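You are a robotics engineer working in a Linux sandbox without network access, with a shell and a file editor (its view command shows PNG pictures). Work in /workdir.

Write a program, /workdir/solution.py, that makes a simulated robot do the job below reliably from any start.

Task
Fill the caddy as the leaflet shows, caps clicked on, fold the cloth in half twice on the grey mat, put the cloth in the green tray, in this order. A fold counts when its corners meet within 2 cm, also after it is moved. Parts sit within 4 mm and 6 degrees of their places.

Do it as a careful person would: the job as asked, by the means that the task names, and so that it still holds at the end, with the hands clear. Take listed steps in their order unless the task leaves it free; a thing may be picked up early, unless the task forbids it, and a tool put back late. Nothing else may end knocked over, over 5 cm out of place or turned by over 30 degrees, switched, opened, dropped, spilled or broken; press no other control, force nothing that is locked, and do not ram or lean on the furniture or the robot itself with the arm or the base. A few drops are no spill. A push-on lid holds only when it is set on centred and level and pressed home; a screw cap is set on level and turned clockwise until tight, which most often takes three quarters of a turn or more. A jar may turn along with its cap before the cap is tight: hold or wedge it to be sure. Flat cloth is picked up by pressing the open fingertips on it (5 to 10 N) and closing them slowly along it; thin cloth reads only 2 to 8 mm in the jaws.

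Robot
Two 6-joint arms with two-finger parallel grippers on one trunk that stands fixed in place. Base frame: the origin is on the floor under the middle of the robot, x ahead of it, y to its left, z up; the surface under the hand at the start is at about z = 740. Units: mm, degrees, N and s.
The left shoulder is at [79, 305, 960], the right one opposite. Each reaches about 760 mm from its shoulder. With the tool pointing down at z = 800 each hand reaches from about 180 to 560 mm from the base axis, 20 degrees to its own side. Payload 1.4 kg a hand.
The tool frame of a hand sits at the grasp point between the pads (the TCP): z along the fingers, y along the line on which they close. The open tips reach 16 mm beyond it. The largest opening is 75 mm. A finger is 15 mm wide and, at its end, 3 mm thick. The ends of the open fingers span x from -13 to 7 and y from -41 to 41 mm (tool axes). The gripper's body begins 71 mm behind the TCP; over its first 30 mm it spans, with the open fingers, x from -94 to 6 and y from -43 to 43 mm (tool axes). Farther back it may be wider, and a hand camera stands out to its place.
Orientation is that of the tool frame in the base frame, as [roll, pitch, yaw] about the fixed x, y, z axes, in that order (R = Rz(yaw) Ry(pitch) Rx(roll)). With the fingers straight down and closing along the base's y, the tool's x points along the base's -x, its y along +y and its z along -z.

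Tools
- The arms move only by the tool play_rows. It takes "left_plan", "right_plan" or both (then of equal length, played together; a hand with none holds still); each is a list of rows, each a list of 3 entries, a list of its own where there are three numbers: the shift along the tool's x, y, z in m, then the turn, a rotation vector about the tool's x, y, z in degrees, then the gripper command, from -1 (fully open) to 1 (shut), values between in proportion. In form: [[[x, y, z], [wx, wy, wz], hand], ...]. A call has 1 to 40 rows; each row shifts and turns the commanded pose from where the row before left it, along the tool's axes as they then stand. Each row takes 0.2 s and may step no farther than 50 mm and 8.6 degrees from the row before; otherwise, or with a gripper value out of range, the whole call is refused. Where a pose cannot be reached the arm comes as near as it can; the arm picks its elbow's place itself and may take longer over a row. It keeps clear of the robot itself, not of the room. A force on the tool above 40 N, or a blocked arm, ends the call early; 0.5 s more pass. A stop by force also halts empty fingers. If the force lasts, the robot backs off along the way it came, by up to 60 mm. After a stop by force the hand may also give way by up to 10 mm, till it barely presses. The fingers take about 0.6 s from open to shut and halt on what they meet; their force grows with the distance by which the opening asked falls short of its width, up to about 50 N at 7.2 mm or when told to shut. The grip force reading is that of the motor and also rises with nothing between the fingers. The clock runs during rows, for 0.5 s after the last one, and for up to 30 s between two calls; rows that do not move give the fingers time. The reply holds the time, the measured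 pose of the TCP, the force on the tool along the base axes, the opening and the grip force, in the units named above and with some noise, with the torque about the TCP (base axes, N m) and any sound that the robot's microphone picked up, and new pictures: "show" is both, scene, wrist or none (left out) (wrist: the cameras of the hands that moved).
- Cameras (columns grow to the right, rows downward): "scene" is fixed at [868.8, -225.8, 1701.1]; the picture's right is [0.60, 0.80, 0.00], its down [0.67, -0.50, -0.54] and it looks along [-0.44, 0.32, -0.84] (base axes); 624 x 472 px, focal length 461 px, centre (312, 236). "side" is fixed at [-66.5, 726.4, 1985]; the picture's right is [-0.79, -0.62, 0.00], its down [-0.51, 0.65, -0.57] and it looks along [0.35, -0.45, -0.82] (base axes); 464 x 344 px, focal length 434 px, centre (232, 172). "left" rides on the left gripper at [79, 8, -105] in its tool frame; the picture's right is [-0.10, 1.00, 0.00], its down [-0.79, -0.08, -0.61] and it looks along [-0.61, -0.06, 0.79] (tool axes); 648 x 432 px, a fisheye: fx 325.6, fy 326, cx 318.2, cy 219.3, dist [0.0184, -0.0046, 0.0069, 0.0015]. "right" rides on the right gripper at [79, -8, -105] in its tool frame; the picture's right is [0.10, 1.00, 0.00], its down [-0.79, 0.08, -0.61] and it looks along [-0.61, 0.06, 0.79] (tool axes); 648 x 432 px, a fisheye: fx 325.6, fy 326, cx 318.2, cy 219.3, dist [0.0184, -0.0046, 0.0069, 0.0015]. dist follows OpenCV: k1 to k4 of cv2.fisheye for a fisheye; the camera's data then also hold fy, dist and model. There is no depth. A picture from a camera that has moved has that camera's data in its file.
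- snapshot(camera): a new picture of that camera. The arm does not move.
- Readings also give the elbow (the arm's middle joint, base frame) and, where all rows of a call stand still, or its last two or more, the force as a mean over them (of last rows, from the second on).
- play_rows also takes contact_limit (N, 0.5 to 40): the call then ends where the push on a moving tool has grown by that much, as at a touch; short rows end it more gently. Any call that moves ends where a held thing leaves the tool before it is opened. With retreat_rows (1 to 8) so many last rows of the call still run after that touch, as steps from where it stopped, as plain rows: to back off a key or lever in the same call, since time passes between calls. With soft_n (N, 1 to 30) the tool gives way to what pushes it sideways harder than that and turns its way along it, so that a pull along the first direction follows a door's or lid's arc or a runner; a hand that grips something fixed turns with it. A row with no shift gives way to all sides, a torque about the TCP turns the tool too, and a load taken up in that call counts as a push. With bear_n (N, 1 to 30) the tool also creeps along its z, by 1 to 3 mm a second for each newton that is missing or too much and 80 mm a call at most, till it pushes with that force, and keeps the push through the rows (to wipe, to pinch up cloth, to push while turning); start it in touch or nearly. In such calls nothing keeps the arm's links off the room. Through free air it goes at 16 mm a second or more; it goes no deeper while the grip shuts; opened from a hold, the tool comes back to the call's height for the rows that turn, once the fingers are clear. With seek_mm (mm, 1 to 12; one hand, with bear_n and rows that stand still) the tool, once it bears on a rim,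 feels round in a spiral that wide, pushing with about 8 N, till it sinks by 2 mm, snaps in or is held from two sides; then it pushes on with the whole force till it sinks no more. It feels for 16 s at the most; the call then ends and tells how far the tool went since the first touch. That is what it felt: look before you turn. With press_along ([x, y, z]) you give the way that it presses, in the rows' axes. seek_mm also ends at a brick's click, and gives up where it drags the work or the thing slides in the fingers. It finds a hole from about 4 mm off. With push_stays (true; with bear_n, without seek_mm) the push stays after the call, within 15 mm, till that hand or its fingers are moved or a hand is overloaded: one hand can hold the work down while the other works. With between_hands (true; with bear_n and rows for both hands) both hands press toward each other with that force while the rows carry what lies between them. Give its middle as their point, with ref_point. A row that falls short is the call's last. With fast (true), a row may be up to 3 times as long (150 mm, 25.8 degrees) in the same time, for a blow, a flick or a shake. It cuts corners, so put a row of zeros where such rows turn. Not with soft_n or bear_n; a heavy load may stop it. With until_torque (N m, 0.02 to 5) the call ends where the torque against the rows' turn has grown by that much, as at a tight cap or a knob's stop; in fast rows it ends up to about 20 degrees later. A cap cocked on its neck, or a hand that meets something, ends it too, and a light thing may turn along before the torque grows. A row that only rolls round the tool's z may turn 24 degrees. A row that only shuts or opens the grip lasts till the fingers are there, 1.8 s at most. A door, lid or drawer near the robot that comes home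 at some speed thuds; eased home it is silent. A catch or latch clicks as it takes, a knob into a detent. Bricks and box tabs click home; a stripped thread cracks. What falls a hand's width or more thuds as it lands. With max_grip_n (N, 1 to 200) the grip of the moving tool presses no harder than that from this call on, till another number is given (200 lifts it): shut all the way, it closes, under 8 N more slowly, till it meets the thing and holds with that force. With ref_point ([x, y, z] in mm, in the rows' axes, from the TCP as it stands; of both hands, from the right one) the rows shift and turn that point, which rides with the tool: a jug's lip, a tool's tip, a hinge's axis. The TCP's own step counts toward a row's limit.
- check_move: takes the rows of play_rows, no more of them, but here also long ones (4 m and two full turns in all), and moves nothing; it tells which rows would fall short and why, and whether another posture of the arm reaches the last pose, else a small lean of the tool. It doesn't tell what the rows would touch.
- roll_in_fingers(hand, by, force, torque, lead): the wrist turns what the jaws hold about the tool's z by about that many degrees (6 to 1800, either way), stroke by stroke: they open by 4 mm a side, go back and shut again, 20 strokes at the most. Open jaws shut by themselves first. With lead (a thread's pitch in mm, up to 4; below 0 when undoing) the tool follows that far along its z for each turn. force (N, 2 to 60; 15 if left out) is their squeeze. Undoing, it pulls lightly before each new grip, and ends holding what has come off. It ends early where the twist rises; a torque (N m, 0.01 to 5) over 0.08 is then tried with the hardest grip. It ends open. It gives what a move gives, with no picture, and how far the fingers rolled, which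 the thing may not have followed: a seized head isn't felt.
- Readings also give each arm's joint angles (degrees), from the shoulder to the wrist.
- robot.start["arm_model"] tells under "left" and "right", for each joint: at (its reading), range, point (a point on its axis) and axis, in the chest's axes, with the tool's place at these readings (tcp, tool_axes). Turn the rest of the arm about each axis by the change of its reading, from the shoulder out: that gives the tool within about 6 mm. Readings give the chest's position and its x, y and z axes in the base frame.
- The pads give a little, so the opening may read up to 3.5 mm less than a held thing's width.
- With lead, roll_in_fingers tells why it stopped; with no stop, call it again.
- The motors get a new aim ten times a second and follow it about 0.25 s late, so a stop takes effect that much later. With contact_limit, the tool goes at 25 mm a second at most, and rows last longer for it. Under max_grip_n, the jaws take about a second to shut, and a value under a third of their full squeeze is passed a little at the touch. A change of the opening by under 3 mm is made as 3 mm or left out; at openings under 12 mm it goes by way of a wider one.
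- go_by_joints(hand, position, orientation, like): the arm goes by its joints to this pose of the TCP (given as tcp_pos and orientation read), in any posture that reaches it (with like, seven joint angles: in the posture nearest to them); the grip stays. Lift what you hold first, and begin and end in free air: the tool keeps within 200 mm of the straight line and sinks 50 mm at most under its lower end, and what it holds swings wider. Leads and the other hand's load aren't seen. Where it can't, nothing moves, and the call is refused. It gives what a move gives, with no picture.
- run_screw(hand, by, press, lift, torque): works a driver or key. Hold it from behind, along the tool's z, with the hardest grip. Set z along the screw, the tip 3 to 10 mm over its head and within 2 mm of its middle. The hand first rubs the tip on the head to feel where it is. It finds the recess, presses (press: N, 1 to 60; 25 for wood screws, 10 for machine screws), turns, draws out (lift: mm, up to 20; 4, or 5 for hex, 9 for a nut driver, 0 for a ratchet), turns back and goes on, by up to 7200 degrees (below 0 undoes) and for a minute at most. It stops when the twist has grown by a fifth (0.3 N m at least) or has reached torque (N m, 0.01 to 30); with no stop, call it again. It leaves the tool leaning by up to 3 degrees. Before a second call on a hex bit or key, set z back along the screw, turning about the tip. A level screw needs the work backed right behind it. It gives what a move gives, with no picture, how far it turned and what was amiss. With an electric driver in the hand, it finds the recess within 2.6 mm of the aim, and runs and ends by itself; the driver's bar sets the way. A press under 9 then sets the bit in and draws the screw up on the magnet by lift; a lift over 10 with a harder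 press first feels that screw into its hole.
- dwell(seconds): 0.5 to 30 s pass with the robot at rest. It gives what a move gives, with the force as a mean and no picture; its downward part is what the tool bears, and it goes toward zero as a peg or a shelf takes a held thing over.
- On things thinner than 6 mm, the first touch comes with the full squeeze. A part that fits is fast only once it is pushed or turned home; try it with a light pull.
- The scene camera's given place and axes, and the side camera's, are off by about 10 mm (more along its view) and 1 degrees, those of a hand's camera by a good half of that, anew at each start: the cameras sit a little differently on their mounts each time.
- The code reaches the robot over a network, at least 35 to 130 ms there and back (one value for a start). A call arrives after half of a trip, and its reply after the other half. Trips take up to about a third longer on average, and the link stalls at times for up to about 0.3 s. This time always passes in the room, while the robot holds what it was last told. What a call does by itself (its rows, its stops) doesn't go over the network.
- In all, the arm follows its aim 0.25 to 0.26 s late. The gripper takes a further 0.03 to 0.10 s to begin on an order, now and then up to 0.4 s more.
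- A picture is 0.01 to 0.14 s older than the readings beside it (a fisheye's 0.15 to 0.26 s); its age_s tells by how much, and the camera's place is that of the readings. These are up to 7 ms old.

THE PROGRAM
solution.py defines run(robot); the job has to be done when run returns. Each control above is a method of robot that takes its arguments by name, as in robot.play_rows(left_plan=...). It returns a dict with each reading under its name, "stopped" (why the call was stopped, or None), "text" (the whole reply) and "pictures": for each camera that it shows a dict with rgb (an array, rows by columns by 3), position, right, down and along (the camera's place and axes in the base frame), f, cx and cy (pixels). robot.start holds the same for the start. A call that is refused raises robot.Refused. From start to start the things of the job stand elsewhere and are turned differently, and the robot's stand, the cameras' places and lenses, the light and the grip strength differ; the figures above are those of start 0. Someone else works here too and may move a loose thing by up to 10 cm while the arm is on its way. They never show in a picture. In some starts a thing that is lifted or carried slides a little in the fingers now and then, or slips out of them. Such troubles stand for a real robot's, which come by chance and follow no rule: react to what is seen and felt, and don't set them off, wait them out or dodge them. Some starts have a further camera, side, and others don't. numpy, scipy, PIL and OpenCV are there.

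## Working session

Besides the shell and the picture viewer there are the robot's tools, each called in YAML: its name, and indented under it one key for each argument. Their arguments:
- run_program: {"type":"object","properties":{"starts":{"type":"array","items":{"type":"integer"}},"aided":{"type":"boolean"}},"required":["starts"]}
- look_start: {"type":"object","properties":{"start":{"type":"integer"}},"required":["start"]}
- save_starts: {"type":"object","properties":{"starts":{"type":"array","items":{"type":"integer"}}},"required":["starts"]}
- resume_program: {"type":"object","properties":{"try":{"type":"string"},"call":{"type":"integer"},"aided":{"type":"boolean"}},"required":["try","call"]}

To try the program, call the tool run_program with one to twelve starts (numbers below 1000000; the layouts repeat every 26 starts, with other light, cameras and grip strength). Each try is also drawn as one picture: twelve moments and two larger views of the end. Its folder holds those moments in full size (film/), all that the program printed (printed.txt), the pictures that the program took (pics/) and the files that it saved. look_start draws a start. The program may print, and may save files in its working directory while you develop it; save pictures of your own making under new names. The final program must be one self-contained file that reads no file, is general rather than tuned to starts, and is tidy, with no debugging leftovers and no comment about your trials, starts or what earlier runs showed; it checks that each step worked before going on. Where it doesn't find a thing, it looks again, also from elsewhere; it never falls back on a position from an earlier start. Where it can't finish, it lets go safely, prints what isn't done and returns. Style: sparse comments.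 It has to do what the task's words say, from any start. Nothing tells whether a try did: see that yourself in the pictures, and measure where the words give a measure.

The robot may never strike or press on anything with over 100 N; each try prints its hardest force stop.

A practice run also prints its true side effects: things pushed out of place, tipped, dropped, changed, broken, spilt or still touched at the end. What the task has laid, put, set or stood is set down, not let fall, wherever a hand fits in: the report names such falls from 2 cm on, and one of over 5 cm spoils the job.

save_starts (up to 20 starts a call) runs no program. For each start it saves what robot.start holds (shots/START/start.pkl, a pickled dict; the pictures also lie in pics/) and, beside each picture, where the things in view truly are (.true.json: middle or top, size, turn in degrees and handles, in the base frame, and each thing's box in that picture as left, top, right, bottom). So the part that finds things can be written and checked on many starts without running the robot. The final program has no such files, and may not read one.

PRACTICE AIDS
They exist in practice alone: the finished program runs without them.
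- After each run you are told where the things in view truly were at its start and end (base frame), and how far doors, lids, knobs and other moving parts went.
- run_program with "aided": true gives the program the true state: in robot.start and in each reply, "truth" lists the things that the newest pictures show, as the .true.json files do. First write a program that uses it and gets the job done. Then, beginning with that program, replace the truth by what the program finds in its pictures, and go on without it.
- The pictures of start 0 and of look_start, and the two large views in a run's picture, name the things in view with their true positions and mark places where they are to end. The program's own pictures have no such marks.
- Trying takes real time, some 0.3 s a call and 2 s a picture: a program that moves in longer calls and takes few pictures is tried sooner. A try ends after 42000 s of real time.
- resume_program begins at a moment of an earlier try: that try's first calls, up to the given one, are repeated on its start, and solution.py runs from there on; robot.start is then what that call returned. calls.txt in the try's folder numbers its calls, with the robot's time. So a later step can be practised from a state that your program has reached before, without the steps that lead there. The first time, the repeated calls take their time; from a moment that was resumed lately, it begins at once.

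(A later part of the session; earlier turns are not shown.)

```bash
cd /workdir && cat src/f_things.py; cat dev/rec.py dev/dbg.py dev/go.py; cat cm.sh sm.sh; cat tmp/variants tmp/from
```

```text
INKS = ('black', 'blue', 'red', 'green')
HUES = {'red': (1, 11), 'orange': (24, 9), 'yellow': (46, 9), 'green': (137, 25), 'blue': (226, 7.5), 'cloth': (214, 14)}
HOLES = {ink: np.array([-66. + 44 * k, 30., 46.]) for k, ink in enumerate(INKS)}
FLOOR, DECK, HOLE_DEPTH = 4., 20., 40.
POCKET, RING = np.array([-27., -20., FLOOR]), np.array([61., -20., FLOOR])
MARKER_LENGTH, CAP_LENGTH, CAP_SEAT = 128., 40., 100.
BLOOM = .5
RACK_BARS = (16, 27), (75, 88)


def painted(outline):
    """Edges that show from wherever they can be seen."""
    return np.concatenate([outline, outline[:, 2:], -outline[:, 2:]], 1)


def creases(points, tangent, one, other):
    """Edges that show only as the silhouette between two faces."""
    return np.stack(np.broadcast_arrays(points, tangent, one + other, one, other), -2).reshape(-1, 5, 3)


def lathe(profile, ends):
    """Edges of a coloured piece of revolution; each end is 'free' or borders on 'white'."""
    out, step = rot(2, np.arange(48) * 7.5)[..., 0], rot(2, 3.75)
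    z, r = np.array(profile, float).T
    sides = [unit(out * (z[k + 1] - z[k]) - UP * (r[k + 1] - r[k])) for k in range(len(z) - 1)]
    edges = []
    for k, side in enumerate(sides):
        a, b = out * r[k] + UP * z[k], out * r[k + 1] + UP * z[k + 1]
        n = int((z[k + 1] - z[k]) / 2)
        edges += [creases(a + (b - a) * (i + .5) / n, unit(b - a), side @ step, side @ step.T) for i in range(n)]
    for k, sign in ((0, -1), (-1, 1)):
        points, tangent, away = (out * r[k] + UP * z[k])[::2], np.cross(UP, out)[::2], sign * UP
        if ends[k] == 'free':
            edges.append(creases(points, tangent, sides[k][::2], away))
        elif ends[k] == 'white':
            edges.append(painted(np.stack(np.broadcast_arrays(points, tangent, away), 1)))
    return np.concatenate(edges)


def brick(x, y, z):
    edges = []
    for height, face in ((0, -UP), (z, UP)):
        points, tangent, side = np.moveaxis(rim(rectangle(-x, x, -y, y, height), 4), 1, 0)
        edges.append(creases(points, tangent, side, face))
    for a, b in ((1, 1), (1, -1), (-1, 1), (-1, -1)):
        edges.append(creases(np.linspace([a * x, b * y, 3], [a * x, b * y, z - 3], 6), UP, np.array([a, 0., 0.]), np.array([0., b, 0.])))
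    return np.concatenate(edges)


def beads(z0, z1, radius):
    return np.array([[0, 0, z, radius] for z in np.linspace(z0 + radius, z1 - radius, int((z1 - z0) / radius))])


class Shape:
    def __init__(self, edges, solids, balls):
        self.edges, self.solids, self.balls = edges, solids, balls
        self.middle = (balls[:, :3].min(0) + balls[:, :3].max(0)) / 2

    def bottom(self, pose):
        return min(solid.at(pose).bottom() for solid in self.solids)

    def outline(self, eye):
        sight = eye - self.edges[:, 0]
        return self.edges[np.sum(sight * self.edges[:, 3], 1) * np.sum(sight * self.edges[:, 4], 1) < 0, :3]


MARKER = Shape(np.r_[lathe([(0, 8.5), (21.5, 8.5)], ('free', 'white')), lathe([(79.5, 8.6), (99, 8.6)], ('white', None)),
                     lathe([(102, 7), (110, 7), (121, 3)], (None, None))],
               [rod(0, 100, 8.5), rod(100, 113, 7), rod(113, MARKER_LENGTH, 4)], np.r_[beads(0, 112, 9), beads(110, MARKER_LENGTH, 5)])
CAP = Shape(lathe([(.4, 10), (CAP_LENGTH - .4, 10)], ('free', 'free')), [rod(.4, CAP_LENGTH - .4, 10)], beads(0, CAP_LENGTH, 10))
BOTTLE = Shape(lathe([(0, 18.25), (76, 18.25), (87, 10.3)], ('free', None)), [rod(0, 82, 18.25), rod(82, 102, 11), rod(102, 117, 7)],
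               np.r_[beads(0, 90, 18.25), beads(88, 117, 10)])
ERASER = Shape(brick(54.3, 21.9, 29.8), [box(-54.5, 54.5, -22.2, 22.2, 0, 30)],
               np.array([[x, y, 15.5, 15.5] for x in np.linspace(-42, 42, 6) for y in (-9, 9)]))
CADDY = Shape(painted(np.concatenate([rim(circle(*hole, 9.5, 16), 9) for hole in HOLES.values()] + [
    rim(rectangle(-90, 90, 10, 50, 46), 5, -1), rim(circle(*RING[:2], DECK, 20.3), 9), rim(rectangle(-84, 30, -44.5, 4.5, DECK), 5),
    rim(rectangle(-90, 90, -50, 40, DECK), 5, -1)])),
    [box(-90, 90, 10, 50, 0, 46), box(-90, 90, -50, 10, 0, DECK)],
    np.array([[x, y, 20., 20.] for x in np.linspace(-75, 75, 7) for y in (-34, 0, 34)]))
TRAY = Shape(brick(101, 101, 30), [box(97, 102, -102, 102, 0, 30).at(flat(0, 0, 0, yaw)) for yaw in (0, 90, 180, 270)], np.array([[0, 0, 15., 15.]]))


class Thing:
    def __init__(self, name, shape, colour=None):
        self.name, self.shape, self.colour = name, shape, colour
        self.pose = self.base = None
        self.fast, self.failures = False, 0

    def middle(self):
        return (self.pose * Pose(self.shape.middle)).p

    def solids(self):
        return [solid.at(self.pose) for solid in self.shape.solids] if self.pose else []


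def hidden(points, eye, solids, margin):
    rays = points[:, None] + unit(eye - points)[:, None] * np.arange(2., 150, 3)[:, None]
    return gap(solids, np.dstack([rays, np.zeros(rays.shape[:2])]), 3.) < margin


def fit(shape, pose, views, spread, reaches=(8, 4, 2), others=(), held=False, about=None, alike=()):
    """Moves a shape onto its edges in the views; returns its pose and the share of its outline that was found, -1 if none is in sight.

    Edges are left out where other solids hide them, or where solids of a like colour stand behind them."""
    x, spread, about = np.zeros(7), np.r_[spread, BLOOM], pose.p if about is None else about
    moved = lambda x: Pose(about + x[:3], turn(x[3:6])) * pose.shifted(-about)
    reaches, spare = list(reaches), 3
    while reaches:
        reach, terms, expected = reaches[0], [], 0
        for view in views:
            frame = view.tool if held else Pose()
            where = frame * moved(x)
            eye = where.inv().carry(view.pose.p[None])[0]
            outline = shape.outline(eye)
            outline = outline[view.sees(where.carry(outline[:, 0])) & ~hidden(outline[:, 0], eye, shape.solids, -.7)]
            points = where.carry(outline[:, 0])
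            outline = outline[~hidden(points, view.pose.p, others, 2) & ~hidden(points, 2 * points - view.pose.p, alike, 2)]
            if len(outline):
                uv, normal, strength = view.edges(placed(outline, where), reach)
                good = strength > .025
                terms.append((view, frame, outline[good, 0], uv[good], normal[good], np.minimum(strength[good] / .12, 1)))
                expected += len(outline)
        if expected < 12:
            return pose, -1.
        misses = lambda x: np.concatenate([np.sum((view.pixels((frame * moved(x)).carry(points)) - uv) * normal, 1) + x[6]
                                           for view, frame, points, uv, normal, _ in terms])
        trust, before = np.concatenate([term[-1] for term in terms]), misses(x)
        for leeway in (.6 * reach, .4 * reach, .3 * reach):
            miss = misses(x)
            weight = trust / (1 + (miss / leeway) ** 2) / .7
            J = np.stack([misses(x + 1e-3 * e) - miss for e in np.eye(7)], 1) * weight[:, None] / 1e-3
            x -= np.linalg.solve(J.T @ J + np.diag(spread ** -2), J.T @ (weight * miss) + x / spread ** 2)
        if spare and np.sum(np.abs(misses(x) - before) > .5 * reach) > .2 * expected:
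            spare -= 1
        else:
            reaches.pop(0)
    return moved(x), float(np.sum(np.abs(misses(x)) < 1.2) / expected)


def tint(colour, name):
    """How surely pixels have that colour, from 0 to 1; NaN stays."""
    if name == 'black':
        return np.clip((.48 - colour.max(-1)) * 7, 0, 1) * np.clip((.16 - np.ptp(colour, axis=-1)) * 15, 0, 1)
    if name == 'white':
        return np.clip((colour.min(-1) - .55) * 6, 0, 1) * np.clip((.2 - np.ptp(colour, axis=-1)) * 12, 0, 1)
    hsv = cv2.cvtColor(np.float32(np.nan_to_num(colour)).reshape(-1, 1, 3), cv2.COLOR_RGB2HSV).reshape(colour.shape)
    hue, width = HUES[name]
    return np.clip(3.5 - 3 * np.abs(wrap(hsv[..., 0] - hue)) / width, 0, 1) * np.clip((hsv[..., 1] - .22) * 7, 0, 1) + 0 * colour[..., 0]


def patch(x, y, x0, x1, half):
    return (x >= x0) & (x <= x1) & (np.abs(y) <= half)


def lying(x, y, z, yaw):
    return Pose([x, y, z], rot(2, yaw) @ rot(1, 90))


def guesses(thing, views, grid, filled, count=3):
    """Likely poses of a thing that rests on the table, from its colours as seen from above; filled names the caddy's markers."""
    def evidence(z, name=thing.colour):
        return consensus(tint(grid.layers(views, z), name), .4)

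    def blob(x0, x1, half, fringe=7):
        return lambda x, y: share(patch(x, y, x0, x1, half)) - .7 * share(
            patch(x, y, x0 - 2 * fringe, x1 + 2 * fringe, half + 2 * fringe) & ~patch(x, y, x0 - fringe, x1 + fringe, half + fringe))

    def best(terms, yaws, apart=15):
        return [peak[1:] for peak in grid.peaks(*grid.search(terms, yaws), count, apart) if peak[0] > .3]

    if thing.shape is MARKER:
        terms = [(evidence(TABLE + 12), 80, lambda x, y: .4 * share(patch(x, y, -62, -43, 7)) + .4 * share(patch(x, y, 20, 42, 7))
                  + .2 * share(patch(x, y, 42, 58, 4)) - .7 * share(patch(x, y, -34, 12, 8)) - .4 * share(patch(x, y, 48, 64, 14) & (np.abs(y) > 8))),
                 (evidence(TABLE + 14, 'white') - 1, 80, lambda x, y: .4 * share(patch(x, y, -34, 12, 5)))]
        return [lying(x, y, TABLE + 12, yaw) * Pose(-64 * UP) for x, y, yaw in best(terms, np.arange(0, 360, 5))]
    if thing.shape in (CAP, BOTTLE):
        radius, length = (10, CAP_LENGTH) if thing.shape is CAP else (18.25, 80)
        disc = lambda x, y: (share(np.hypot(x, y) < radius) - .5 * share(np.abs(np.hypot(x, y) - radius - 9) < 6)) / 3
        standing = best([(evidence(TABLE + z * length), 40, disc) for z in (.1, .5, .9)], [0])
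        fallen = best([(evidence(TABLE + radius), length + 10, blob(-length / 2, length / 2, radius))], np.arange(0, 180, 7.5))
        return [flat(x, y, TABLE) for x, y, _ in standing] + [lying(x, y, TABLE + radius, yaw + flip) * Pose(-length / 2 * UP)
                                                              for x, y, yaw in fallen for flip in (0, 180)[:1 + (thing.shape is BOTTLE)]]
    if thing.shape is ERASER:
        return [flat(x, y, TABLE, yaw) for x, y, yaw in best([(evidence(TABLE + 30), 90, blob(-55, 55, 22.5, 6))], np.arange(0, 180, 4))]
    if thing.shape is TRAY:
        return [flat(x, y, TABLE, yaw) for x, y, yaw in best([(evidence(TABLE + 18), 190, blob(-101, 101, 101, 14))], np.arange(-45, 45, 5))]
    hole = lambda ink: lambda x, y: share(np.hypot(x - HOLES[ink][0], y) < 8) / 4
    block = lambda x, y: share(patch(x, y, -88, 88, 18) & (np.hypot(wrap(x + 22, 44), y) > 12))
    light = 1.4 * consensus(grid.layers(views, TABLE + 46).min(-1))
    terms = [(evidence(TABLE + 96, ink) - 1 if ink in filled else -light, 80, hole(ink)) for ink in INKS]
    rows = best(terms + [(light, 95, block)], np.arange(0, 360 if filled else 180, 2), 12)
    return [flat(x, y, TABLE, yaw + flip) * Pose([0, -30, 0]) for x, y, yaw in rows for flip in (0, 180)]


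def boards(points, chance):
    """Solids for the leaning leaflets, from the points that were measured on them."""
    found = []
    while len(points) >= 8:
        triples = points[chance.integers(len(points), size=(1500, 3))]
        normals = unit(np.cross(triples[:, 1] - triples[:, 0], triples[:, 2] - triples[:, 0]))
        on = (np.abs(np.sum((points - triples[:, :1]) * normals[:, None], -1)) < 3) & (np.abs(np.abs(normals[:, 2:]) - .5) < .3)
        on &= norm(points - triples[:, :1]) < 480
        on = on[on.sum(1).argmax()]
        if on.sum() < 8:
            break
        middle = points[on].mean(0)
        normal = np.linalg.svd(points[on] - middle)[2][2]
        normal *= np.sign(normal[2])
        level = unit(np.cross(UP, normal))
        face = Pose(middle, np.c_[level, np.cross(normal, level), normal])
        across, foot = (points[on] - middle) @ level, (TABLE - middle[2]) / face.R[2, 1]
        spare = max((440 - np.ptp(across)) / 2, 20)
        found.append(box(across.min() - spare, across.max() + spare, foot, foot + 340, -120, 2).at(face))
        points = points[found[-1].distance(points) > 15]
    return found


def cloth_outline(views, grid, z):
    """Points round the cloth as seen from above, if it lies at that height."""
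    blue = np.uint8(cv2.GaussianBlur(np.float32(consensus(tint(grid.layers(views, z), 'cloth'))), (3, 3), 0) > .5)
    blue = cv2.morphologyEx(blue, cv2.MORPH_OPEN, np.ones((3, 3), np.uint8))
    contour = max(cv2.findContours(blue, cv2.RETR_EXTERNAL, cv2.CHAIN_APPROX_NONE)[0], key=cv2.contourArea, default=None)
    if contour is None or cv2.contourArea(contour) * grid.step ** 2 < 5000:
        raise Stuck('the cloth was not found')
    return grid.corner + grid.step * contour[:, 0, ::-1]


def area(polygon):
    x, y = polygon[..., 0], polygon[..., 1]
    return np.sum(x * np.roll(y, -1, -1) - y * np.roll(x, -1, -1), -1) / 2


def corners_of(outline):
    """The four points of an outline that enclose the most, anticlockwise."""
    hull = cv2.approxPolyDP(cv2.convexHull(np.float32(outline)), 1., True)[:, 0]
    fours = hull[list(combinations(range(len(hull)), 4))]
    return np.float64(fours[area(fours).argmax()])
import pickle, time, os, traceback, glob, io
np.set_printoptions(precision=1, suppress=True, linewidth=200)
class Rec:
    def __init__(self, robot, n0=0):
        self._r = robot; self.n = n0; self.start = robot.start; self.Refused = robot.Refused
        self._f = open('log.pkl', 'wb'); self._t = open('text.txt', 'w'); self.truth = {}; self.last = robot.start
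        self._save('start', {}, robot.start)
    def _save(self, name, kw, r):
        r2 = dict(r)
        r2['pictures'] = {k: {**{a: b for a, b in v.items() if a != 'rgb'}, 'png': cv2.imencode('.png', v['rgb'])[1]} for k, v in r.get('pictures', {}).items()} if name == 'start' else list(r.get('pictures', {}))
        pickle.dump((self.n, name, kw, r2), self._f); self._f.flush()
        for t in r.get('truth') or []:
            o = self.truth.get(t['name']); self.truth[t['name']] = t; c = lambda t: np.array(t.get('centre') or t.get('top') or [0, 0, 0], float)
            if o and norm(c(t) - c(o)) > 7 and abs(c(t)[2] - c(o)[2]) < 2 and t['name'] != 'cloth' and c(t)[2] < 812: log('   JUMP', self.n, t['name'], c(o), c(t))
        extra = [l for l in r.get('text', '').split('\n') if l and not l.startswith(('left_', 'right_', 'chest', 'clock', 'left joints', 'right joints'))]
        print(self.n, name, {k: (len(v) if k.endswith('plan') else v) for k, v in kw.items()}, r.get('clock'), r.get('stopped'), extra, file=self._t, flush=True)
    def __getattr__(self, name):
        f = getattr(self._r, name)
        def g(**kw):
            self.n += 1
            r = f(**kw); self._save(name, kw, r)
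            if 'clock' in r and name != 'check_move': self.last = r
            return r
        return g
_out = []
def log(*a):
    if not _out: _out.append(open('out.txt', 'w'))
    print(*a, file=_out[0], flush=True)
Solid.pad = 0.
def _png(b): return cv2.imdecode(b, 1)
def _blank(c): return c.__new__(c)
class _P(pickle.Pickler):
    def __init__(s, f):
        super().__init__(f); s.names = {id(v): k for k, v in globals().items() if isinstance(v, (type, Shape)) and k[0] != '_' or k in ('_png', '_blank')}
    def persistent_id(s, o):
        if isinstance(o, Rec): return 'robot'
        if isinstance(o, View) : o.__dict__.pop('colour', None); o.__dict__.pop('dullness', None); o.__dict__.pop('clear', None)
        return s.names.get(id(o))
def dump(o, path):
    with open(path, 'wb') as f: _P(f).dump(o)
def undump(path, robot=None):
    class U(pickle.Unpickler):
        def persistent_load(s, k): return robot if k == 'robot' else globals()[k]
    return U(open(path, 'rb')).load()
def checkpoint(bench, tag=''):
    r = bench.robot
    dump(bench.__dict__, 'ck_%d_%s_%s.pkl' % (r.n, tag, r.last.get('clock'))); log('checkpoint', r.n, tag)
def restore(cls, robot):
    st = robot.start; best = None
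    for f in sorted(glob.glob('/workdir/runs/' + open('/workdir/tmp/from').read().strip() + '*/ck_*.pkl')):
        if abs(float(f[:-4].split('_')[-1]) - st['clock']) > 15: continue
        d = undump(f, robot)
        miss = sum(np.abs(a.q - joints_of(st, a.side)).max() for a in d['arms']) + abs(float(f[:-4].split('_')[-1]) - st['clock']) - 9 * (os.path.exists('/workdir/tmp/from') and '/' + open('/workdir/tmp/from').read().strip() in f)
        if best is None or miss <= best[0]: best = miss, f, d
    b = cls.__new__(cls); b.__dict__.update(best[2]); robot.n = int(os.path.basename(best[1]).split('_')[1]); log('restored', best[1], best[0])
    return b
TRUE_NAME = {'caddy': 'marker caddy', 'eraser': 'board eraser', 'bottle': 'board spray bottle'}
TRUE_MID = {id(CADDY): 23, id(ERASER): 15.5, id(BOTTLE): 58, id(MARKER): 64, id(CAP): 20, id(TRAY): 4}
def _true(self, thing):
    T = self.robot.truth; t = T.get(TRUE_NAME.get(thing.name, thing.name.replace(' cap', ' marker cap'))); m = T.get('grey mat')
    if t is None or m is None: return None
    return (self.mat * flat(m['top'][0], m['top'][1], MAT).inv()).carry(np.array([t.get('centre') or t['top']], float))[0], t
def _note(self, tag, thing, pose, score=0):
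    t = _true(self, thing); c = (pose * Pose(TRUE_MID[id(thing.shape)] * UP)).p
    log('   ', tag, thing.name, '%.2f' % score, 'moved', c - (thing.pose * Pose(TRUE_MID[id(thing.shape)] * UP)).p, *(('err', c - t[0], 'tilt', t[1].get('tilt')) if t else ()))
def _crop(self, view, spot, tag):
    cv2.imwrite('c_%03d_%s.jpg' % (self.robot.n, tag), view.rgb[..., ::-1])
def _desc(self, st):
    q = st.arm.joints(st.tool); return '%s tilt %.0f q5 %.0f q6 %.0f' % (st.arm.side, np.degrees(np.arccos(-st.tool.R[2, 2])), q[4], q[5])
def _shot(self, tag, cam='scene'):
    r = self.robot.snapshot(camera=cam); cv2.imwrite('s_%03d_%s.png' % (self.robot.n, tag), r['pictures'][cam]['rgb'][..., ::-1])
Motion.note, Motion.crop, Motion.desc, Motion.shot, Motion.true = _note, _crop, _desc, _shot, _true
Motion.mark = lambda self, tag: checkpoint(self, tag.replace(' ', '-'))
_look, _states = Motion.look, []
def _logged_look(self, arm):
    v = _look(self, arm)
    if not _states: _states.append(open('states.pkl', 'wb'))
    pickle.dump((self.robot.n, arm.side, [(a.q, a.opening, a.held and a.held.name, a.hold and (a.hold.p, a.hold.R)) for a in self.arms],
                 {t.name: (t.pose.p, t.pose.R, t.base and t.base.name) for t in self.things if t.pose}, self.robot.truth.get('cloth')), _states[0]); _states[0].flush()
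    return v
Motion.look = _logged_look
def run(robot):
    robot = Rec(robot); t0 = time.time()
    try:
        if robot.start['clock'] > 1: b = restore(Filler, robot); b.__dict__.setdefault('snaps', 0)
        else: b = Filler(robot); b.calibrate(); checkpoint(b, 'cal')
        if not b.things: b.furnish()
        b.fill(); b.park(b.left); b.park(b.right); checkpoint(b, 'filled')
    except Exception: print(traceback.format_exc()[-500:]); log(traceback.format_exc())
    print('calls', robot.n, 'real %.0f' % (time.time() - t0))
#!/bin/bash
# cm.sh runs... : prints the logs and montages the lab pictures
for r in "$@"; do cat runs/${r}_*/out.txt | grep -v restored | sed 's/d03 d12 d01 d32//; s/np.int64//g; s/np.float64//g'; done
python3 - "$@" <<'PY'
import glob,cv2,sys
from mont import mont
ims=[];names=[];n=0
for r in sys.argv[1:]:
    F=sorted(glob.glob(f'runs/{r}_*/[sv]_*.png'),key=lambda f:f.split('/')[-1][2:]);n=max(n,len(F))
    for f in F:
        im=cv2.imread(f)
        ims.append(cv2.resize(im[80:290,130:364],(300,270)) if '/s_' in f else cv2.resize(im[0:400,100:544],(300,270)));names.append(r+f.split('/')[-1][5:-4])
mont(ims,min(n,7),'tmp/a.png',1,names)
PY
#!/bin/bash
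# sm.sh RUN : short summary of the logs of a run
for d in runs/$1_start*; do echo "== $d"; grep -a "STUCK\|JUMP\|BRING\|^stand\|Error\|^[a-z ]* [2-9] [0-9]*$" $d/out.txt | cut -c1-${2:-110} | head -${3:-12}; echo "snap at: $(grep -a 'press.* 1$' $d/out.txt | awk '{print $2}' | tr '\n' ' ') last: $(grep -a ^checkpoint $d/out.txt | tail -1)"; done
[dict(hf=45,hn=28,pitch=25)]
017
```

```bash
cd /workdir && cat dev/cl4.py dev/cl10.py; ./cm.sh 053; cat shots/3/pics/*scene.true.json 2>/dev/null | python3 -c "
import json,sys
d=json.load(sys.stdin)
for t in (d if isinstance(d,list) else d.get('things',d)):
    if t['name'] in('cloth','grey mat','green tray') or 'tray' in t['name']: print(t)
"
```

```text
def run(robot):
    robot = Rec(robot); b = restore(Lab, robot)
    try:
        P = variant([dict(h=20, cv=10, short=14, F=10)])
        b.setup(); NL, NR, FR, FL = [level(c) for c in b.corners()]; b.tell('start')
        u = unit(FL + FR - NL - NR); v = np.cross(UP, u); L = 306
        R = {b.left: aim(bearing(u) - 90, 8), b.right: aim(bearing(u) + 90, 8)}; sg = {b.left: 1, b.right: -1}; src = {b.left: NL, b.right: NR}
        for a in b.arms:
            for k in range(3):
                c = level(b.corners()[int(a is b.right)])
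                if b.scoop(a, c - sg[a] * v * P['cv'], u, R[a], P['h'] + 6 * k, 12, P['F']): break
                b.glide(a, a.tool().shifted(25 * UP)); b.peek('miss', [a])
        b.carry({a: a.tool().shifted(40 * UP + 20 * u) for a in b.arms}); b.peek('lift'); b.rel('lift', u, {b.left: 0, b.right: 1})
        u0 = b.mat.R[:, 0]; v0 = b.mat.R[:, 1]; far = b.on_mat(-20, 0); R = {b.left: aim(bearing(u0) - 90, 8), b.right: aim(bearing(u0) + 90, 8)}
        half = norm(b.left.tool().p - b.right.tool().p) / 2 - 4
        hold = far - 200 * u0 + 185 * UP
        for k in range(3):
            b.carry({a: b.reach(a, hold + sg[a] * v0 * half, R[a], u0) for a in b.arms}); b.peek('drag')
            NL, NR, FR, FL = [level(c) for c in b.corners()]; ex = ((FL + FR) / 2 - far) @ u0
            if ex < 15: break
            hold = hold - ex * u0
        b.shot('dragged'); v = unit(FL - FR); u = np.cross(v, UP); dst = {b.left: FL - v * P['cv'], b.right: FR + v * P['cv']}
        R = {b.left: aim(bearing(u) - 90, 8), b.right: aim(bearing(u) + 90, 8)}
        for back, up in ((150, 130), (80, 62), (P['short'], 7)):
            G = {a: b.reach(a, dst[a] - back * u + up * UP, R[a], u) for a in b.arms}; b.carry(G)
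        log('lean', [np.degrees(np.arcsin(g.R[:, 2] @ u)) for g in G.values()]); b.peek('laid'); b.rel('laid', u, {b.left: 0, b.right: 1})
        b.grip(b.arms, 30); b.peek('open')
        b.carry({a: a.tool().shifted(50 * UP) for a in b.arms}); b.peek('up')
        b.park(b.left); b.park(b.right); b.shot('end'); checkpoint(b, 'fold1')
    except Exception: print(traceback.format_exc()[-600:])
def run(robot):
    robot = Rec(robot); b = restore(Lab2, robot)
    try:
        P = {**dict(h=45, out=12, force=5, side=1, up=70, back=130), **variant(eval(open('/workdir/tmp/variants').read()))}
        b.setup(); a = b.right; b.tell('start')
        V = b.tour(b.left, b.corners().mean(0) - [70, 70, 0], 2, 60); b.park(b.left); x, y, _ = b.mat.p
        O = cloth_outline(V, Map(x - 260, x + 260, y - 260, y + 260, 2), MAT + 8); Q = corners_of(O); log('quad', Q.round().tolist())
        Q = Q[np.argsort(Q[:, 1])]; F = level(Q[:2].mean(0)); v = unit(level(Q[0] - Q[1], 0)); v *= np.sign(v[0]); u = np.cross(UP, v)
        R = aim(bearing(v), 0); b.scoop(a, F, u, R, P['h'], P['out'], P['force'], P['side'], 4.); p = b.tip(a); b.peek('grip', [a])
        tv = b.tray.pose.R[:, np.abs(b.tray.pose.R[0, :2]).argmax()]; tv = tv * np.sign(tv[0]); tu = np.cross(UP, tv); c = level(b.tray.pose.p, 744) - 8 * tv; R2 = aim(bearing(tv), 0)
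        end = c - 50 * tu
        for k, (spot, Rk) in enumerate(((p + 30 * UP - 5 * u, R), (p + P['up'] * UP - 60 * u, R), (end + P['back'] * tu + (P['up'] + 10) * UP, R2), (end + 50 * tu + 60 * UP, R2), (end + 14 * UP, R2))):
            b.carry({a: b.reach(a, spot, Rk, tu)})
            if k in (1, 2, 4): b.shot('k%d' % k); log(b.tilt, b.tip(a), a.opening)
        b.grip([a], 40); b.tell('open'); b.carry({a: b.reach(a, b.tip(a) + 60 * UP, R2, tu)}); b.peek('up', [a]); b.park(a); b.shot('end')
    except Exception: print(traceback.format_exc()[-300:])
VARIANT 3
start 424,151,3 433,-147,5 439,-151,1 433,157,1 top 15 0.52 d 11 8 298 308
far [436.5   2.6 742. ] near [285.5  -1.1 742. ]
   ['-9/740.1 47/743.8', '40/741.6 43/741.9']  opening 2.8 2.5
   ['-9/741.4 29/746.2', '34/745.3 36/745.7']  opening 2.0 2.0
gap 29.29342235335688
k0 418,127,2 443,-114,12 449,-114,5 425,126,1 top 76 0.37 d 7 9 242 241
2.0 2.5
SLACK [(45.85582070956145), (-99.0)]
SLACK [(42.90596843833872), (-99.0)]
{'name': 'cloth', 'centre': [473.0, -29.0, 744.0], 'corners': [[598.0, 139.0, 743.0], [293.0, 92.0, 743.0], [351.0, -208.0, 743.0], [652.0, -145.0, 743.0]], 'top_z': 758.0, 'own_corners': [[293.0, 92.0, 743.0], [351.0, -208.0, 743.0], [652.0, -145.0, 743.0], [598.0, 139.0, 743.0]], 'lies_open': 0.99, 'box': [206, 171, 371, 285]}
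{'name': 'grey mat', 'top': [484.0, -5.0, 742.0], 'size': [380.0, 380.0], 'yaw': -90.0}
{'name': 'tray', 'top': [680.0, -327.0, 744.0], 'size': [197.0, 197.0], 'yaw': -90.0}
```

View /workdir/start0/pics/000_scene.png

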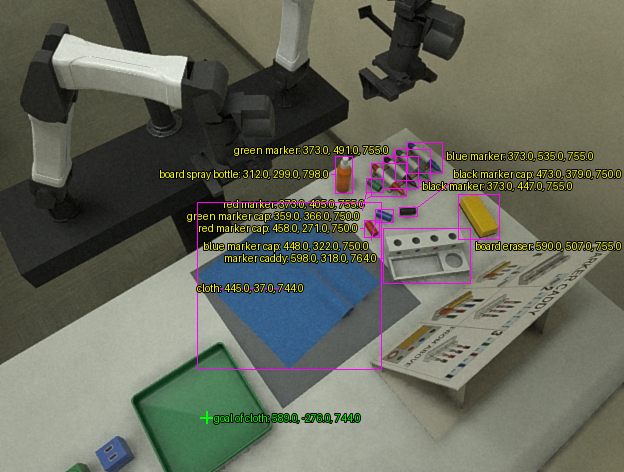

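```bash
cd /workdir && python3 - <<'E'
from ed import sub
sub('dev/cl12.py',"((0, 60), (e + 150, P['top'] - 10), (e + 185, P['top']), (e + 140, 135), (e + 50, 48), (e + 22, P['low'] + 8), (e, P['low']))","((0, 60), (e + 160, P['top'] - 30), (e + 165, P['top']), (e + 145, 140), (e + 55, 50), (e + 25, P['low'] + 8), (e, P['low']))")
E
echo "[dict(hf=45,hn=28,pitch=25,end=-160,top=172)]" > tmp/variants; python3 build.py cl cm sc cl12
```

```text
(no output)
```

resume_program:
  try: "017_start3"
  call: 110
  aided: true

```text
start 3: the program ran to its end; ended at 298 s after 46 calls; force stops 0; side effects: none; picture: runs/054_start3/film.png
truly, at the start (base frame, mm): marker caddy middle [557.0, 248.0, 763.0], turned -171.0 degrees; black marker middle [373.0, 397.0, 755.0], turned -90.0 degrees; blue marker middle [373.0, 485.0, 755.0], turned -90.0 degrees; red marker middle [373.0, 355.0, 755.0], turned -90.0 degrees; green marker middle [373.0, 441.0, 755.0], turned -90.0 degrees; board eraser middle [669.0, 444.0, 755.0], turned 115.0 degrees; board spray bottle middle [512.0, 400.0, 798.0], turned -144.0 degrees; black marker cap middle [531.0, 483.0, 750.0], turned 92.0 degrees; blue marker cap middle [363.0, 272.0, 750.0], turned -70.0 degrees; red marker cap middle [464.0, 522.0, 750.0], turned -166.0 degrees; green marker cap middle [273.0, 469.0, 750.0], turned 80.0 degrees; cloth middle [473.0, -29.0, 744.0], its own corners [[293.0, 92.0, 743.0], [351.0, -208.0, 743.0], [652.0, -145.0, 743.0], [598.0, 139.0, 743.0]], 99% lying open; grey mat top [484.0, -5.0, 742.0], turned -90.0 degrees; tray top [680.0, -327.0, 744.0], turned -90.0 degrees
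truly, at the end (base frame, mm): marker caddy middle [557.0, 248.0, 763.0], turned -171.0 degrees; black marker middle [373.0, 397.0, 755.0], turned -90.0 degrees; blue marker middle [373.0, 485.0, 755.0], turned -90.0 degrees; red marker middle [373.0, 355.0, 755.0], turned -90.0 degrees; green marker middle [373.0, 441.0, 755.0], turned -90.0 degrees; board eraser middle [669.0, 444.0, 755.0], turned 115.0 degrees; board spray bottle middle [512.0, 400.0, 798.0], turned -144.0 degrees; black marker cap middle [531.0, 483.0, 750.0], turned 92.0 degrees; blue marker cap middle [363.0, 272.0, 750.0], turned -70.0 degrees; red marker cap middle [464.0, 522.0, 750.0], turned -166.0 degrees; green marker cap middle [273.0, 469.0, 750.0], turned 80.0 degrees; cloth middle [384.0, -131.0, 753.0], its own corners [[459.0, -36.0, 743.0], [445.0, -135.0, 743.0], [457.0, -97.0, 743.0], [439.0, -29.0, 743.0]], 29% lying open; grey mat top [484.0, -5.0, 742.0], turned -90.0 degrees; tray top [680.0, -327.0, 744.0], turned -90.0 degrees; green tray middle [680.0, -327.0, 755.0], turned -90.0 degrees; blue charging module middle [559.0, -490.0, 762.0], turned -87.0 degrees
```

```bash
cd /workdir && ./cm.sh 054; python3 show.py 4 2 130,80,364,290 'runs/054_start3/s_*.png' 2>&1 | tail -1; ls runs/054_start3/*.png
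```

```text
VARIANT 4
start 424,151,3 433,-147,5 439,-151,1 433,157,1 top 15 0.52 d 11 8 298 308
far [436.5   2.6 742. ] near [285.5  -1.1 742. ]
   ['-8/740.0 47/743.9', '42/741.8 45/742.0']  opening 2.5 2.5
   ['-10/741.5 28/746.1', '18/742.5 20/742.7']  opening 2.0 2.0
gap 30.0
k0 425,124,3 435,-105,8 445,-103,1 434,125,1 top 78 0.38 d 9 12 229 228
2.0 2.5
k2 428,83,81 419,-44,73 436,-35,75 405,46,24 top 191 0.23 d 72 19 128 101
2.0 2.5
k4 424,22,1 416,-100,1 429,-70,1 399,27,1 top 70 0.28 d 25 33 122 102
2.0 2.5
k6 432,-27,1 416,-126,1 427,-88,5 411,-20,1 top 39 0.27 d 22 40 100 70
2.0 2.5
open 431,-27,1 417,-126,1 429,-88,1 411,-20,1 top 42 0.28 d 21 40 100 70
end 431,-27,1 417,-126,1 429,-88,1 411,-20,1 top 45 0.29 d 21 40 100 70
checkpoint 150 fold2
runs/054_start3/film.png
runs/054_start3/g_153_e-90.png
runs/054_start3/g_156_e-45.png
runs/054_start3/s_136_k0.png
runs/054_start3/s_139_k2.png
runs/054_start3/s_142_k4.png
runs/054_start3/s_145_k6.png
runs/054_start3/s_150_end.png
```

View /workdir/tmp/a.png

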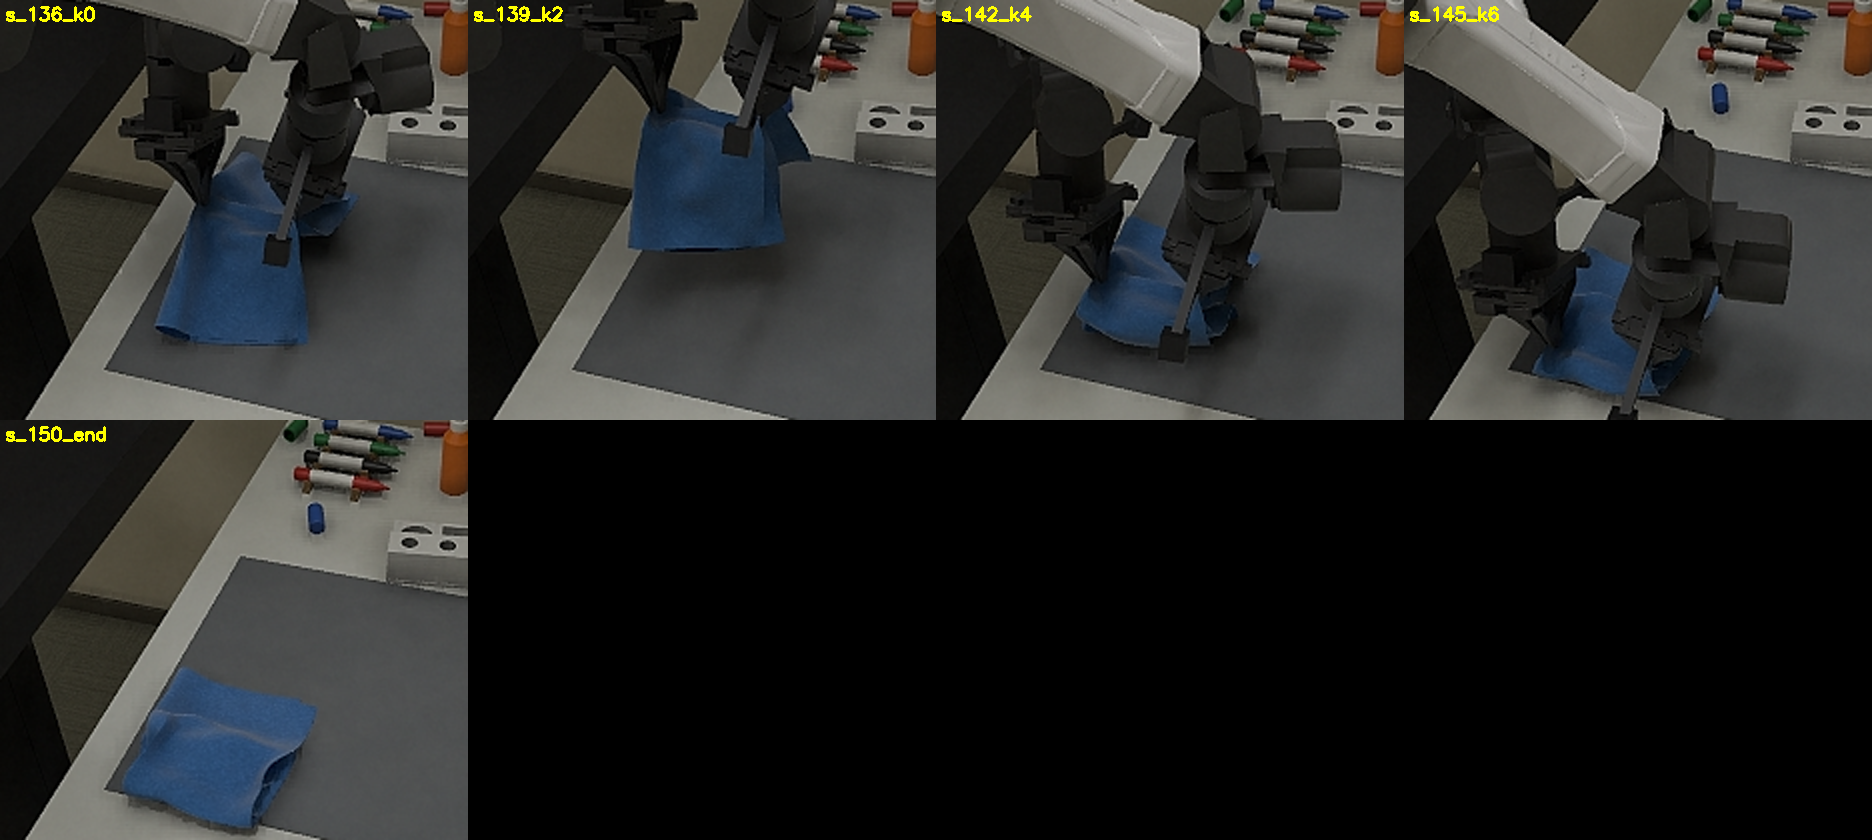

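```bash
cd /workdir; cat dev/cl9.py dev/cl11.py t30.py; python3 t30.py 2>&1 | tail -30
```

```text
def run(robot):
    robot = Rec(robot); b = restore(Lab2, robot)
    try:
        P = {**dict(cv=14, h=55, comb=40, rise=8, width=40, pitch=0, cross=0), **variant(eval(open('/workdir/tmp/variants').read()))}; h = P['h']
        b.setup(); C = b.corners(); a = b.left if P['cross'] else b.right; src, dst = [1, 2], [0, 3]
        A = level(C[src].mean(0)); B = level(C[dst].mean(0)); u = unit(B - A); v = -np.cross(UP, u)
        A = A + u * min((C[src] - A) @ u); R = aim(bearing(v), P['pitch'])
        b.scoop(a, A - v * P['cv'], u, R, h); end = B - v * P['cv'] - h * u
        for k, (du, dv, up, yaw, lean) in enumerate(P['path']):
            R = tipped(aim(bearing(v) + yaw, P['pitch']), heading(bearing(u) + yaw), lean)
            b.carry({a: b.reach(a, end + du * u + dv * v + up * UP, R, u)})
            if k in P['shots']: b.shot('k%d' % k); log('tip', b.tip(a))
        b.release([a], u, {a: R}, P['width'], P['comb'], P['rise'], P.get('lead', 1)); b.peek('up', [a])
        b.park(a); b.shot('end'); checkpoint(b, 'fold2')
    except Exception: print(traceback.format_exc()[-300:])
def run(robot):
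    robot = Rec(robot); b = restore(Lab2, robot)
    try:
        b.setup(); b.tell('start'); B = level(b.corners()[[0, 3]].mean(0)); u = heading(90); v = heading(0)
        for phase in 'ab':
            for az, down in ((-90, 50), (0, 55), (-45, 50), (-90, 80)): b.gaze(b.left, B - 15 * u - 15 * v, az, down, 170, '%s_%d_%d' % (phase, az, down))
            if phase == 'a':
                R = aim(0, 0); b.spread(b.left, B - 85 * u - 18 * v + 4 * UP, u, R); b.tell('ironed')
        b.park(b.left); b.shot('end'); dump(b.gazes, 'gazes.pkl')
    except Exception: print(traceback.format_exc()[-300:])
from off import *
for d in sorted(glob.glob('runs/0[1-4]*')):
    try: L=load(d+'/log.pkl')
    except Exception: continue
    T=[t for n,name,kw,r in L for t in (r.get('truth') or []) if t['name']=='cloth']
    if not T or not 17<=int(d[5:8])<=42 or 22<int(d[5:8])<27: continue
    for tag,t in (('end',T[-1]),):
        C=np.array(t['own_corners']);print(d[5:8],' '.join('%4.0f,%4.0f,%2.0f |'%tuple(c) for c in (C[0]-C[3],C[1]-C[3],C[2]-C[3],C[1]-C[2])),t.get('top_z'),t.get('lies_open'))
print(T[-1])
017   -9,  -6, 2 |    0,-304, 4 |    6,-308, 0 |   -6,   4, 4 | 757.0 0.52
018  -22,-270,-2 |  -18,-270,-10 |  -11,-273,-17 |   -7,   3, 7 | 781.0 0.37
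019  -10,  -5, 2 |    0,-304, 4 |    6,-308, 0 |   -6,   4, 4 | 757.0 0.52
020   -9,  -6, 2 |    0,-304, 4 |    6,-308, 0 |   -6,   4, 4 | 757.0 0.52
021  -10,  18,18 |   48,-262, 3 |   -1,-298,-1 |   49,  36, 4 | 763.0 0.53
022   46, -16, 0 |   22,-316,18 |   15,-294,16 |    7, -22, 2 | 765.0 0.54
027   -1, -37,26 |   -6, -83,-3 |    0, -87,-8 |   -6,   4, 5 | 777.0 0.27
028   -4,  -6, 2 |   -7, -23,20 |    4, -37,12 |  -11,  14, 8 | 790.0 0.27
029   -7,  -7, 2 |   -6, -10,13 |   -6, -45, 5 |    0,  35, 8 | 774.0 0.27
030    5, -19, 1 |   -8, -22,24 |   15, -28, 8 |  -23,   6,16 | 783.0 0.28
031   -1,  -9, 2 |  -12,  -5,15 |    3, -39,18 |  -15,  34,-3 | 765.0 0.27
032   -5,  -2, 2 |  -10, -15,19 |    0, -31,10 |  -10,  16, 9 | 780.0 0.27
033   -9,  -6, 2 |    0,-304, 4 |    6,-308, 0 |   -6,   4, 4 | 757.0 0.52
034    0,  -6, 2 |  -15,  -2, 6 |    0, -35,10 |  -15,  33,-4 | 765.0 0.27
035   -1,  -7, 2 |  -24,  27, 0 |   -8,   4, 2 |  -16,  23,-2 | 765.0 0.28
036   -2,  -6, 2 |  -23,  13,13 |   22, -27, 6 |  -45,  40, 7 | 763.0 0.3
037   -1,  -7, 2 |  -24,  27, 0 |   -8,   4, 2 |  -16,  23,-2 | 765.0 0.28
038    0, -13, 0 |   -1,  17,-13 |    0, -20, 3 |   -1,  37,-16 | 785.0 0.26
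039   -2, -10, 2 |   14,  -2,16 |   27, -21,13 |  -13,  19, 3 | 781.0 0.27
040    8, -16, 1 |    7,  -5,13 |   16, -45, 4 |   -9,  40, 9 | 771.0 0.27
041   20, -23, 0 |    8, -23,16 |   14,-261, 0 |   -6, 238,16 | 782.0 0.36
042    0,  -6, 2 |  -15,  -1, 6 |   -7, -20, 8 |   -8,  19,-2 | 764.0 0.27
{'name': 'cloth', 'centre': [416.0, -91.0, 744.0], 'corners': [[552.0, 67.0, 745.0], [245.0, 42.0, 743.0], [282.0, -262.0, 743.0], [587.0, -219.0, 743.0]], 'top_z': 759.0, 'own_corners': [[245.0, 42.0, 743.0], [282.0, -262.0, 743.0], [587.0, -219.0, 743.0], [552.0, 67.0, 745.0]], 'lies_open': 0.99}
```

```bash
cd /workdir && cat > t32.py <<'E'
import sys
from off import *
for run in sys.argv[1:]:
  for d in sorted(glob.glob('runs/%s*'%run)):
    last=None
    for n,name,kw,r in load(d+'/log.pkl'):
        for t in (r.get('truth') or []):
            if t['name']=='cloth':
                C=np.array(t['own_corners'])
                if last is None or np.abs(C-last).max()>2: print(d[5:8],n,'c3',C[3],' '.join('%4.0f,%4.0f,%3.0f |'%tuple(c) for c in (C[0]-C[3],C[1]-C[3],C[2]-C[3])),t.get('top_z'),t.get('lies_open'))
                last=C
E
python3 t32.py 038 034; ./cm.sh 034 038 | cut -c1-160
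```

```text
038 0 c3 [464. 139. 743.]   -1,  -7,  2 |  -24,  27,  0 |   -8,   4,  2 | 765.0 0.28
038 150 c3 [464. 139. 743.]   -1,  -7,  2 |  -25,  23,  0 |   -5,  -7,  3 | 779.0 0.26
038 154 c3 [465. 138. 743.]    0, -11,  2 |  -23,  20,  0 |   -3, -10,  3 | 809.0 0.23
038 155 c3 [477.  52. 743.]    0, -12,  1 |  -20,  22,  0 |   -1,  -8,  5 | 850.0 0.2
038 157 c3 [ 789. -207.  747.]   -2,  -6, 15 |   -9,  26,  3 |   -6,   7, 45 | 874.0 0.18
038 158 c3 [ 789. -207.  747.]   -2,  -6, 15 |   -9,  23,  1 |   -4,   3, 43 | 874.0 0.18
038 159 c3 [ 778. -257.  774.]    2, -14,  4 |   -1,  15,-13 |    6, -20, 11 | 860.0 0.18
038 160 c3 [ 777. -276.  765.]    0, -13,  1 |   -1,  16,-11 |    0, -22,  2 | 814.0 0.23
034 0 c3 [461. 148. 743.]   -9,  -6,  2 |    0,-304,  4 |    6,-308,  0 | 757.0 0.52
034 117 c3 [461. 148. 743.]   -4,  -9,  2 |   -2,-300,  2 |    7,-302,  0 | 755.0 0.52
034 118 c3 [461. 148. 743.]   -4,  -9,  2 |   -2,-277, 16 |    1,-278, 12 | 767.0 0.5
034 119 c3 [461. 148. 743.]   -4,  -9,  2 |   -1,-265, 13 |    0,-265, 12 | 762.0 0.48
034 121 c3 [461. 148. 743.]   -4,  -9,  2 |  -16,-236, 34 |  -15,-235, 32 | 783.0 0.47
034 122 c3 [461. 148. 743.]   -4,  -9,  2 |  -83,-178, 59 |  -82,-177, 58 | 809.0 0.38
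034 123 c3 [461. 148. 743.]   -4,  -9,  2 |  -98,-146, 62 |  -98,-144, 61 | 811.0 0.36
034 124 c3 [461. 148. 743.]   -4,  -9,  2 |  -67, -98, 57 |  -66, -97, 55 | 805.0 0.33
034 126 c3 [461. 148. 743.]   -4,  -7,  2 |  -22, -66, 45 |  -21, -66, 44 | 790.0 0.28
034 127 c3 [461. 148. 743.]   -1,  -5,  2 |   -4, -56, 27 |   -2, -56, 26 | 772.0 0.27
034 129 c3 [461. 148. 743.]   -1,  -5,  2 |   -9, -29, 23 |    2, -49, 20 | 768.0 0.27
034 131 c3 [461. 148. 743.]    0,  -6,  2 |  -15,  -2,  6 |    0, -35, 10 | 765.0 0.27
VARIANT 0
   right ['-14/740.5 53/743.9', '6/740.8 50/743.1', '30/741.3 51/742.8', '44/742.4 47/742.6'] opening 3.4
k3 429,148,3 366,60,58 367,60,56 433,157,1 top 64 0.33 d 10 2 121 130
tip [357.   51.9 787.2]
k5 432,152,3 429,101,28 431,101,27 433,157,1 top 30 0.27 d 5 2 57 62
tip [415.5 102.  755.6]
open 432,152,3 424,128,24 435,108,21 433,157,1 top 26 0.27 d 5 23 33 53
comb 433,151,3 418,155,7 433,122,11 433,157,1 top 23 0.27 d 6 36 16 36
tilt ((9), (-27))
up 433,151,3 418,155,7 433,122,11 433,157,1 top 23 0.27 d 6 36 16 36
end 433,151,3 418,155,7 433,122,11 433,157,1 top 23 0.27 d 6 36 16 36
checkpoint 135 fold2
VARIANT 0
start 435,141,3 412,175,1 428,152,3 436,148,1 top 23 0.28 d 7 28 41 9
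quad [[290.0, 0.0], [446.0, 10.0], [406.0, 170.0], [282.0, 152.0]]
   halt stopped in row 6 (right hand): the held  17.4
   right ['-13/740.8 44/744.1', '6/741.5 43/744.0', '16/747.4 33/748.3', '26/744.2 29/744.4'] opening 3.1
grip 436,141,3 411,171,1 432,140,5 437,147,1 top 42 0.25 d 6 38 39 9
k1 449,49,2 429,83,1 448,53,6 449,61,1 top 108 0.2 d 12 36 39 9
((0), (0)) [365.  -26.9 813.5] 3.1
k2 759,-204,20 752,-175,6 757,-195,48 761,-198,5 top 132 0.18 d 16 47 33 43
((12), (-30)) [ 641.3 -236.6  820.3] 3.1
k4 749,-280,24 748,-251,12 749,-289,25 749,-267,23 top 72 0.23 d 13 40 31 22
((0), (-30)) [ 643.3 -358.1  755.4] 3.1
open 749,-280,24 748,-250,11 749,-287,27 749,-267,24 top 43 0.26 d 13 40 33 20
up 749,-280,24 748,-250,11 749,-287,27 749,-267,24 top 43 0.26 d 13 40 33 20
end 749,-280,24 748,-250,11 749,-287,27 749,-267,24 top 43 0.26 d 13 40 33 20
```

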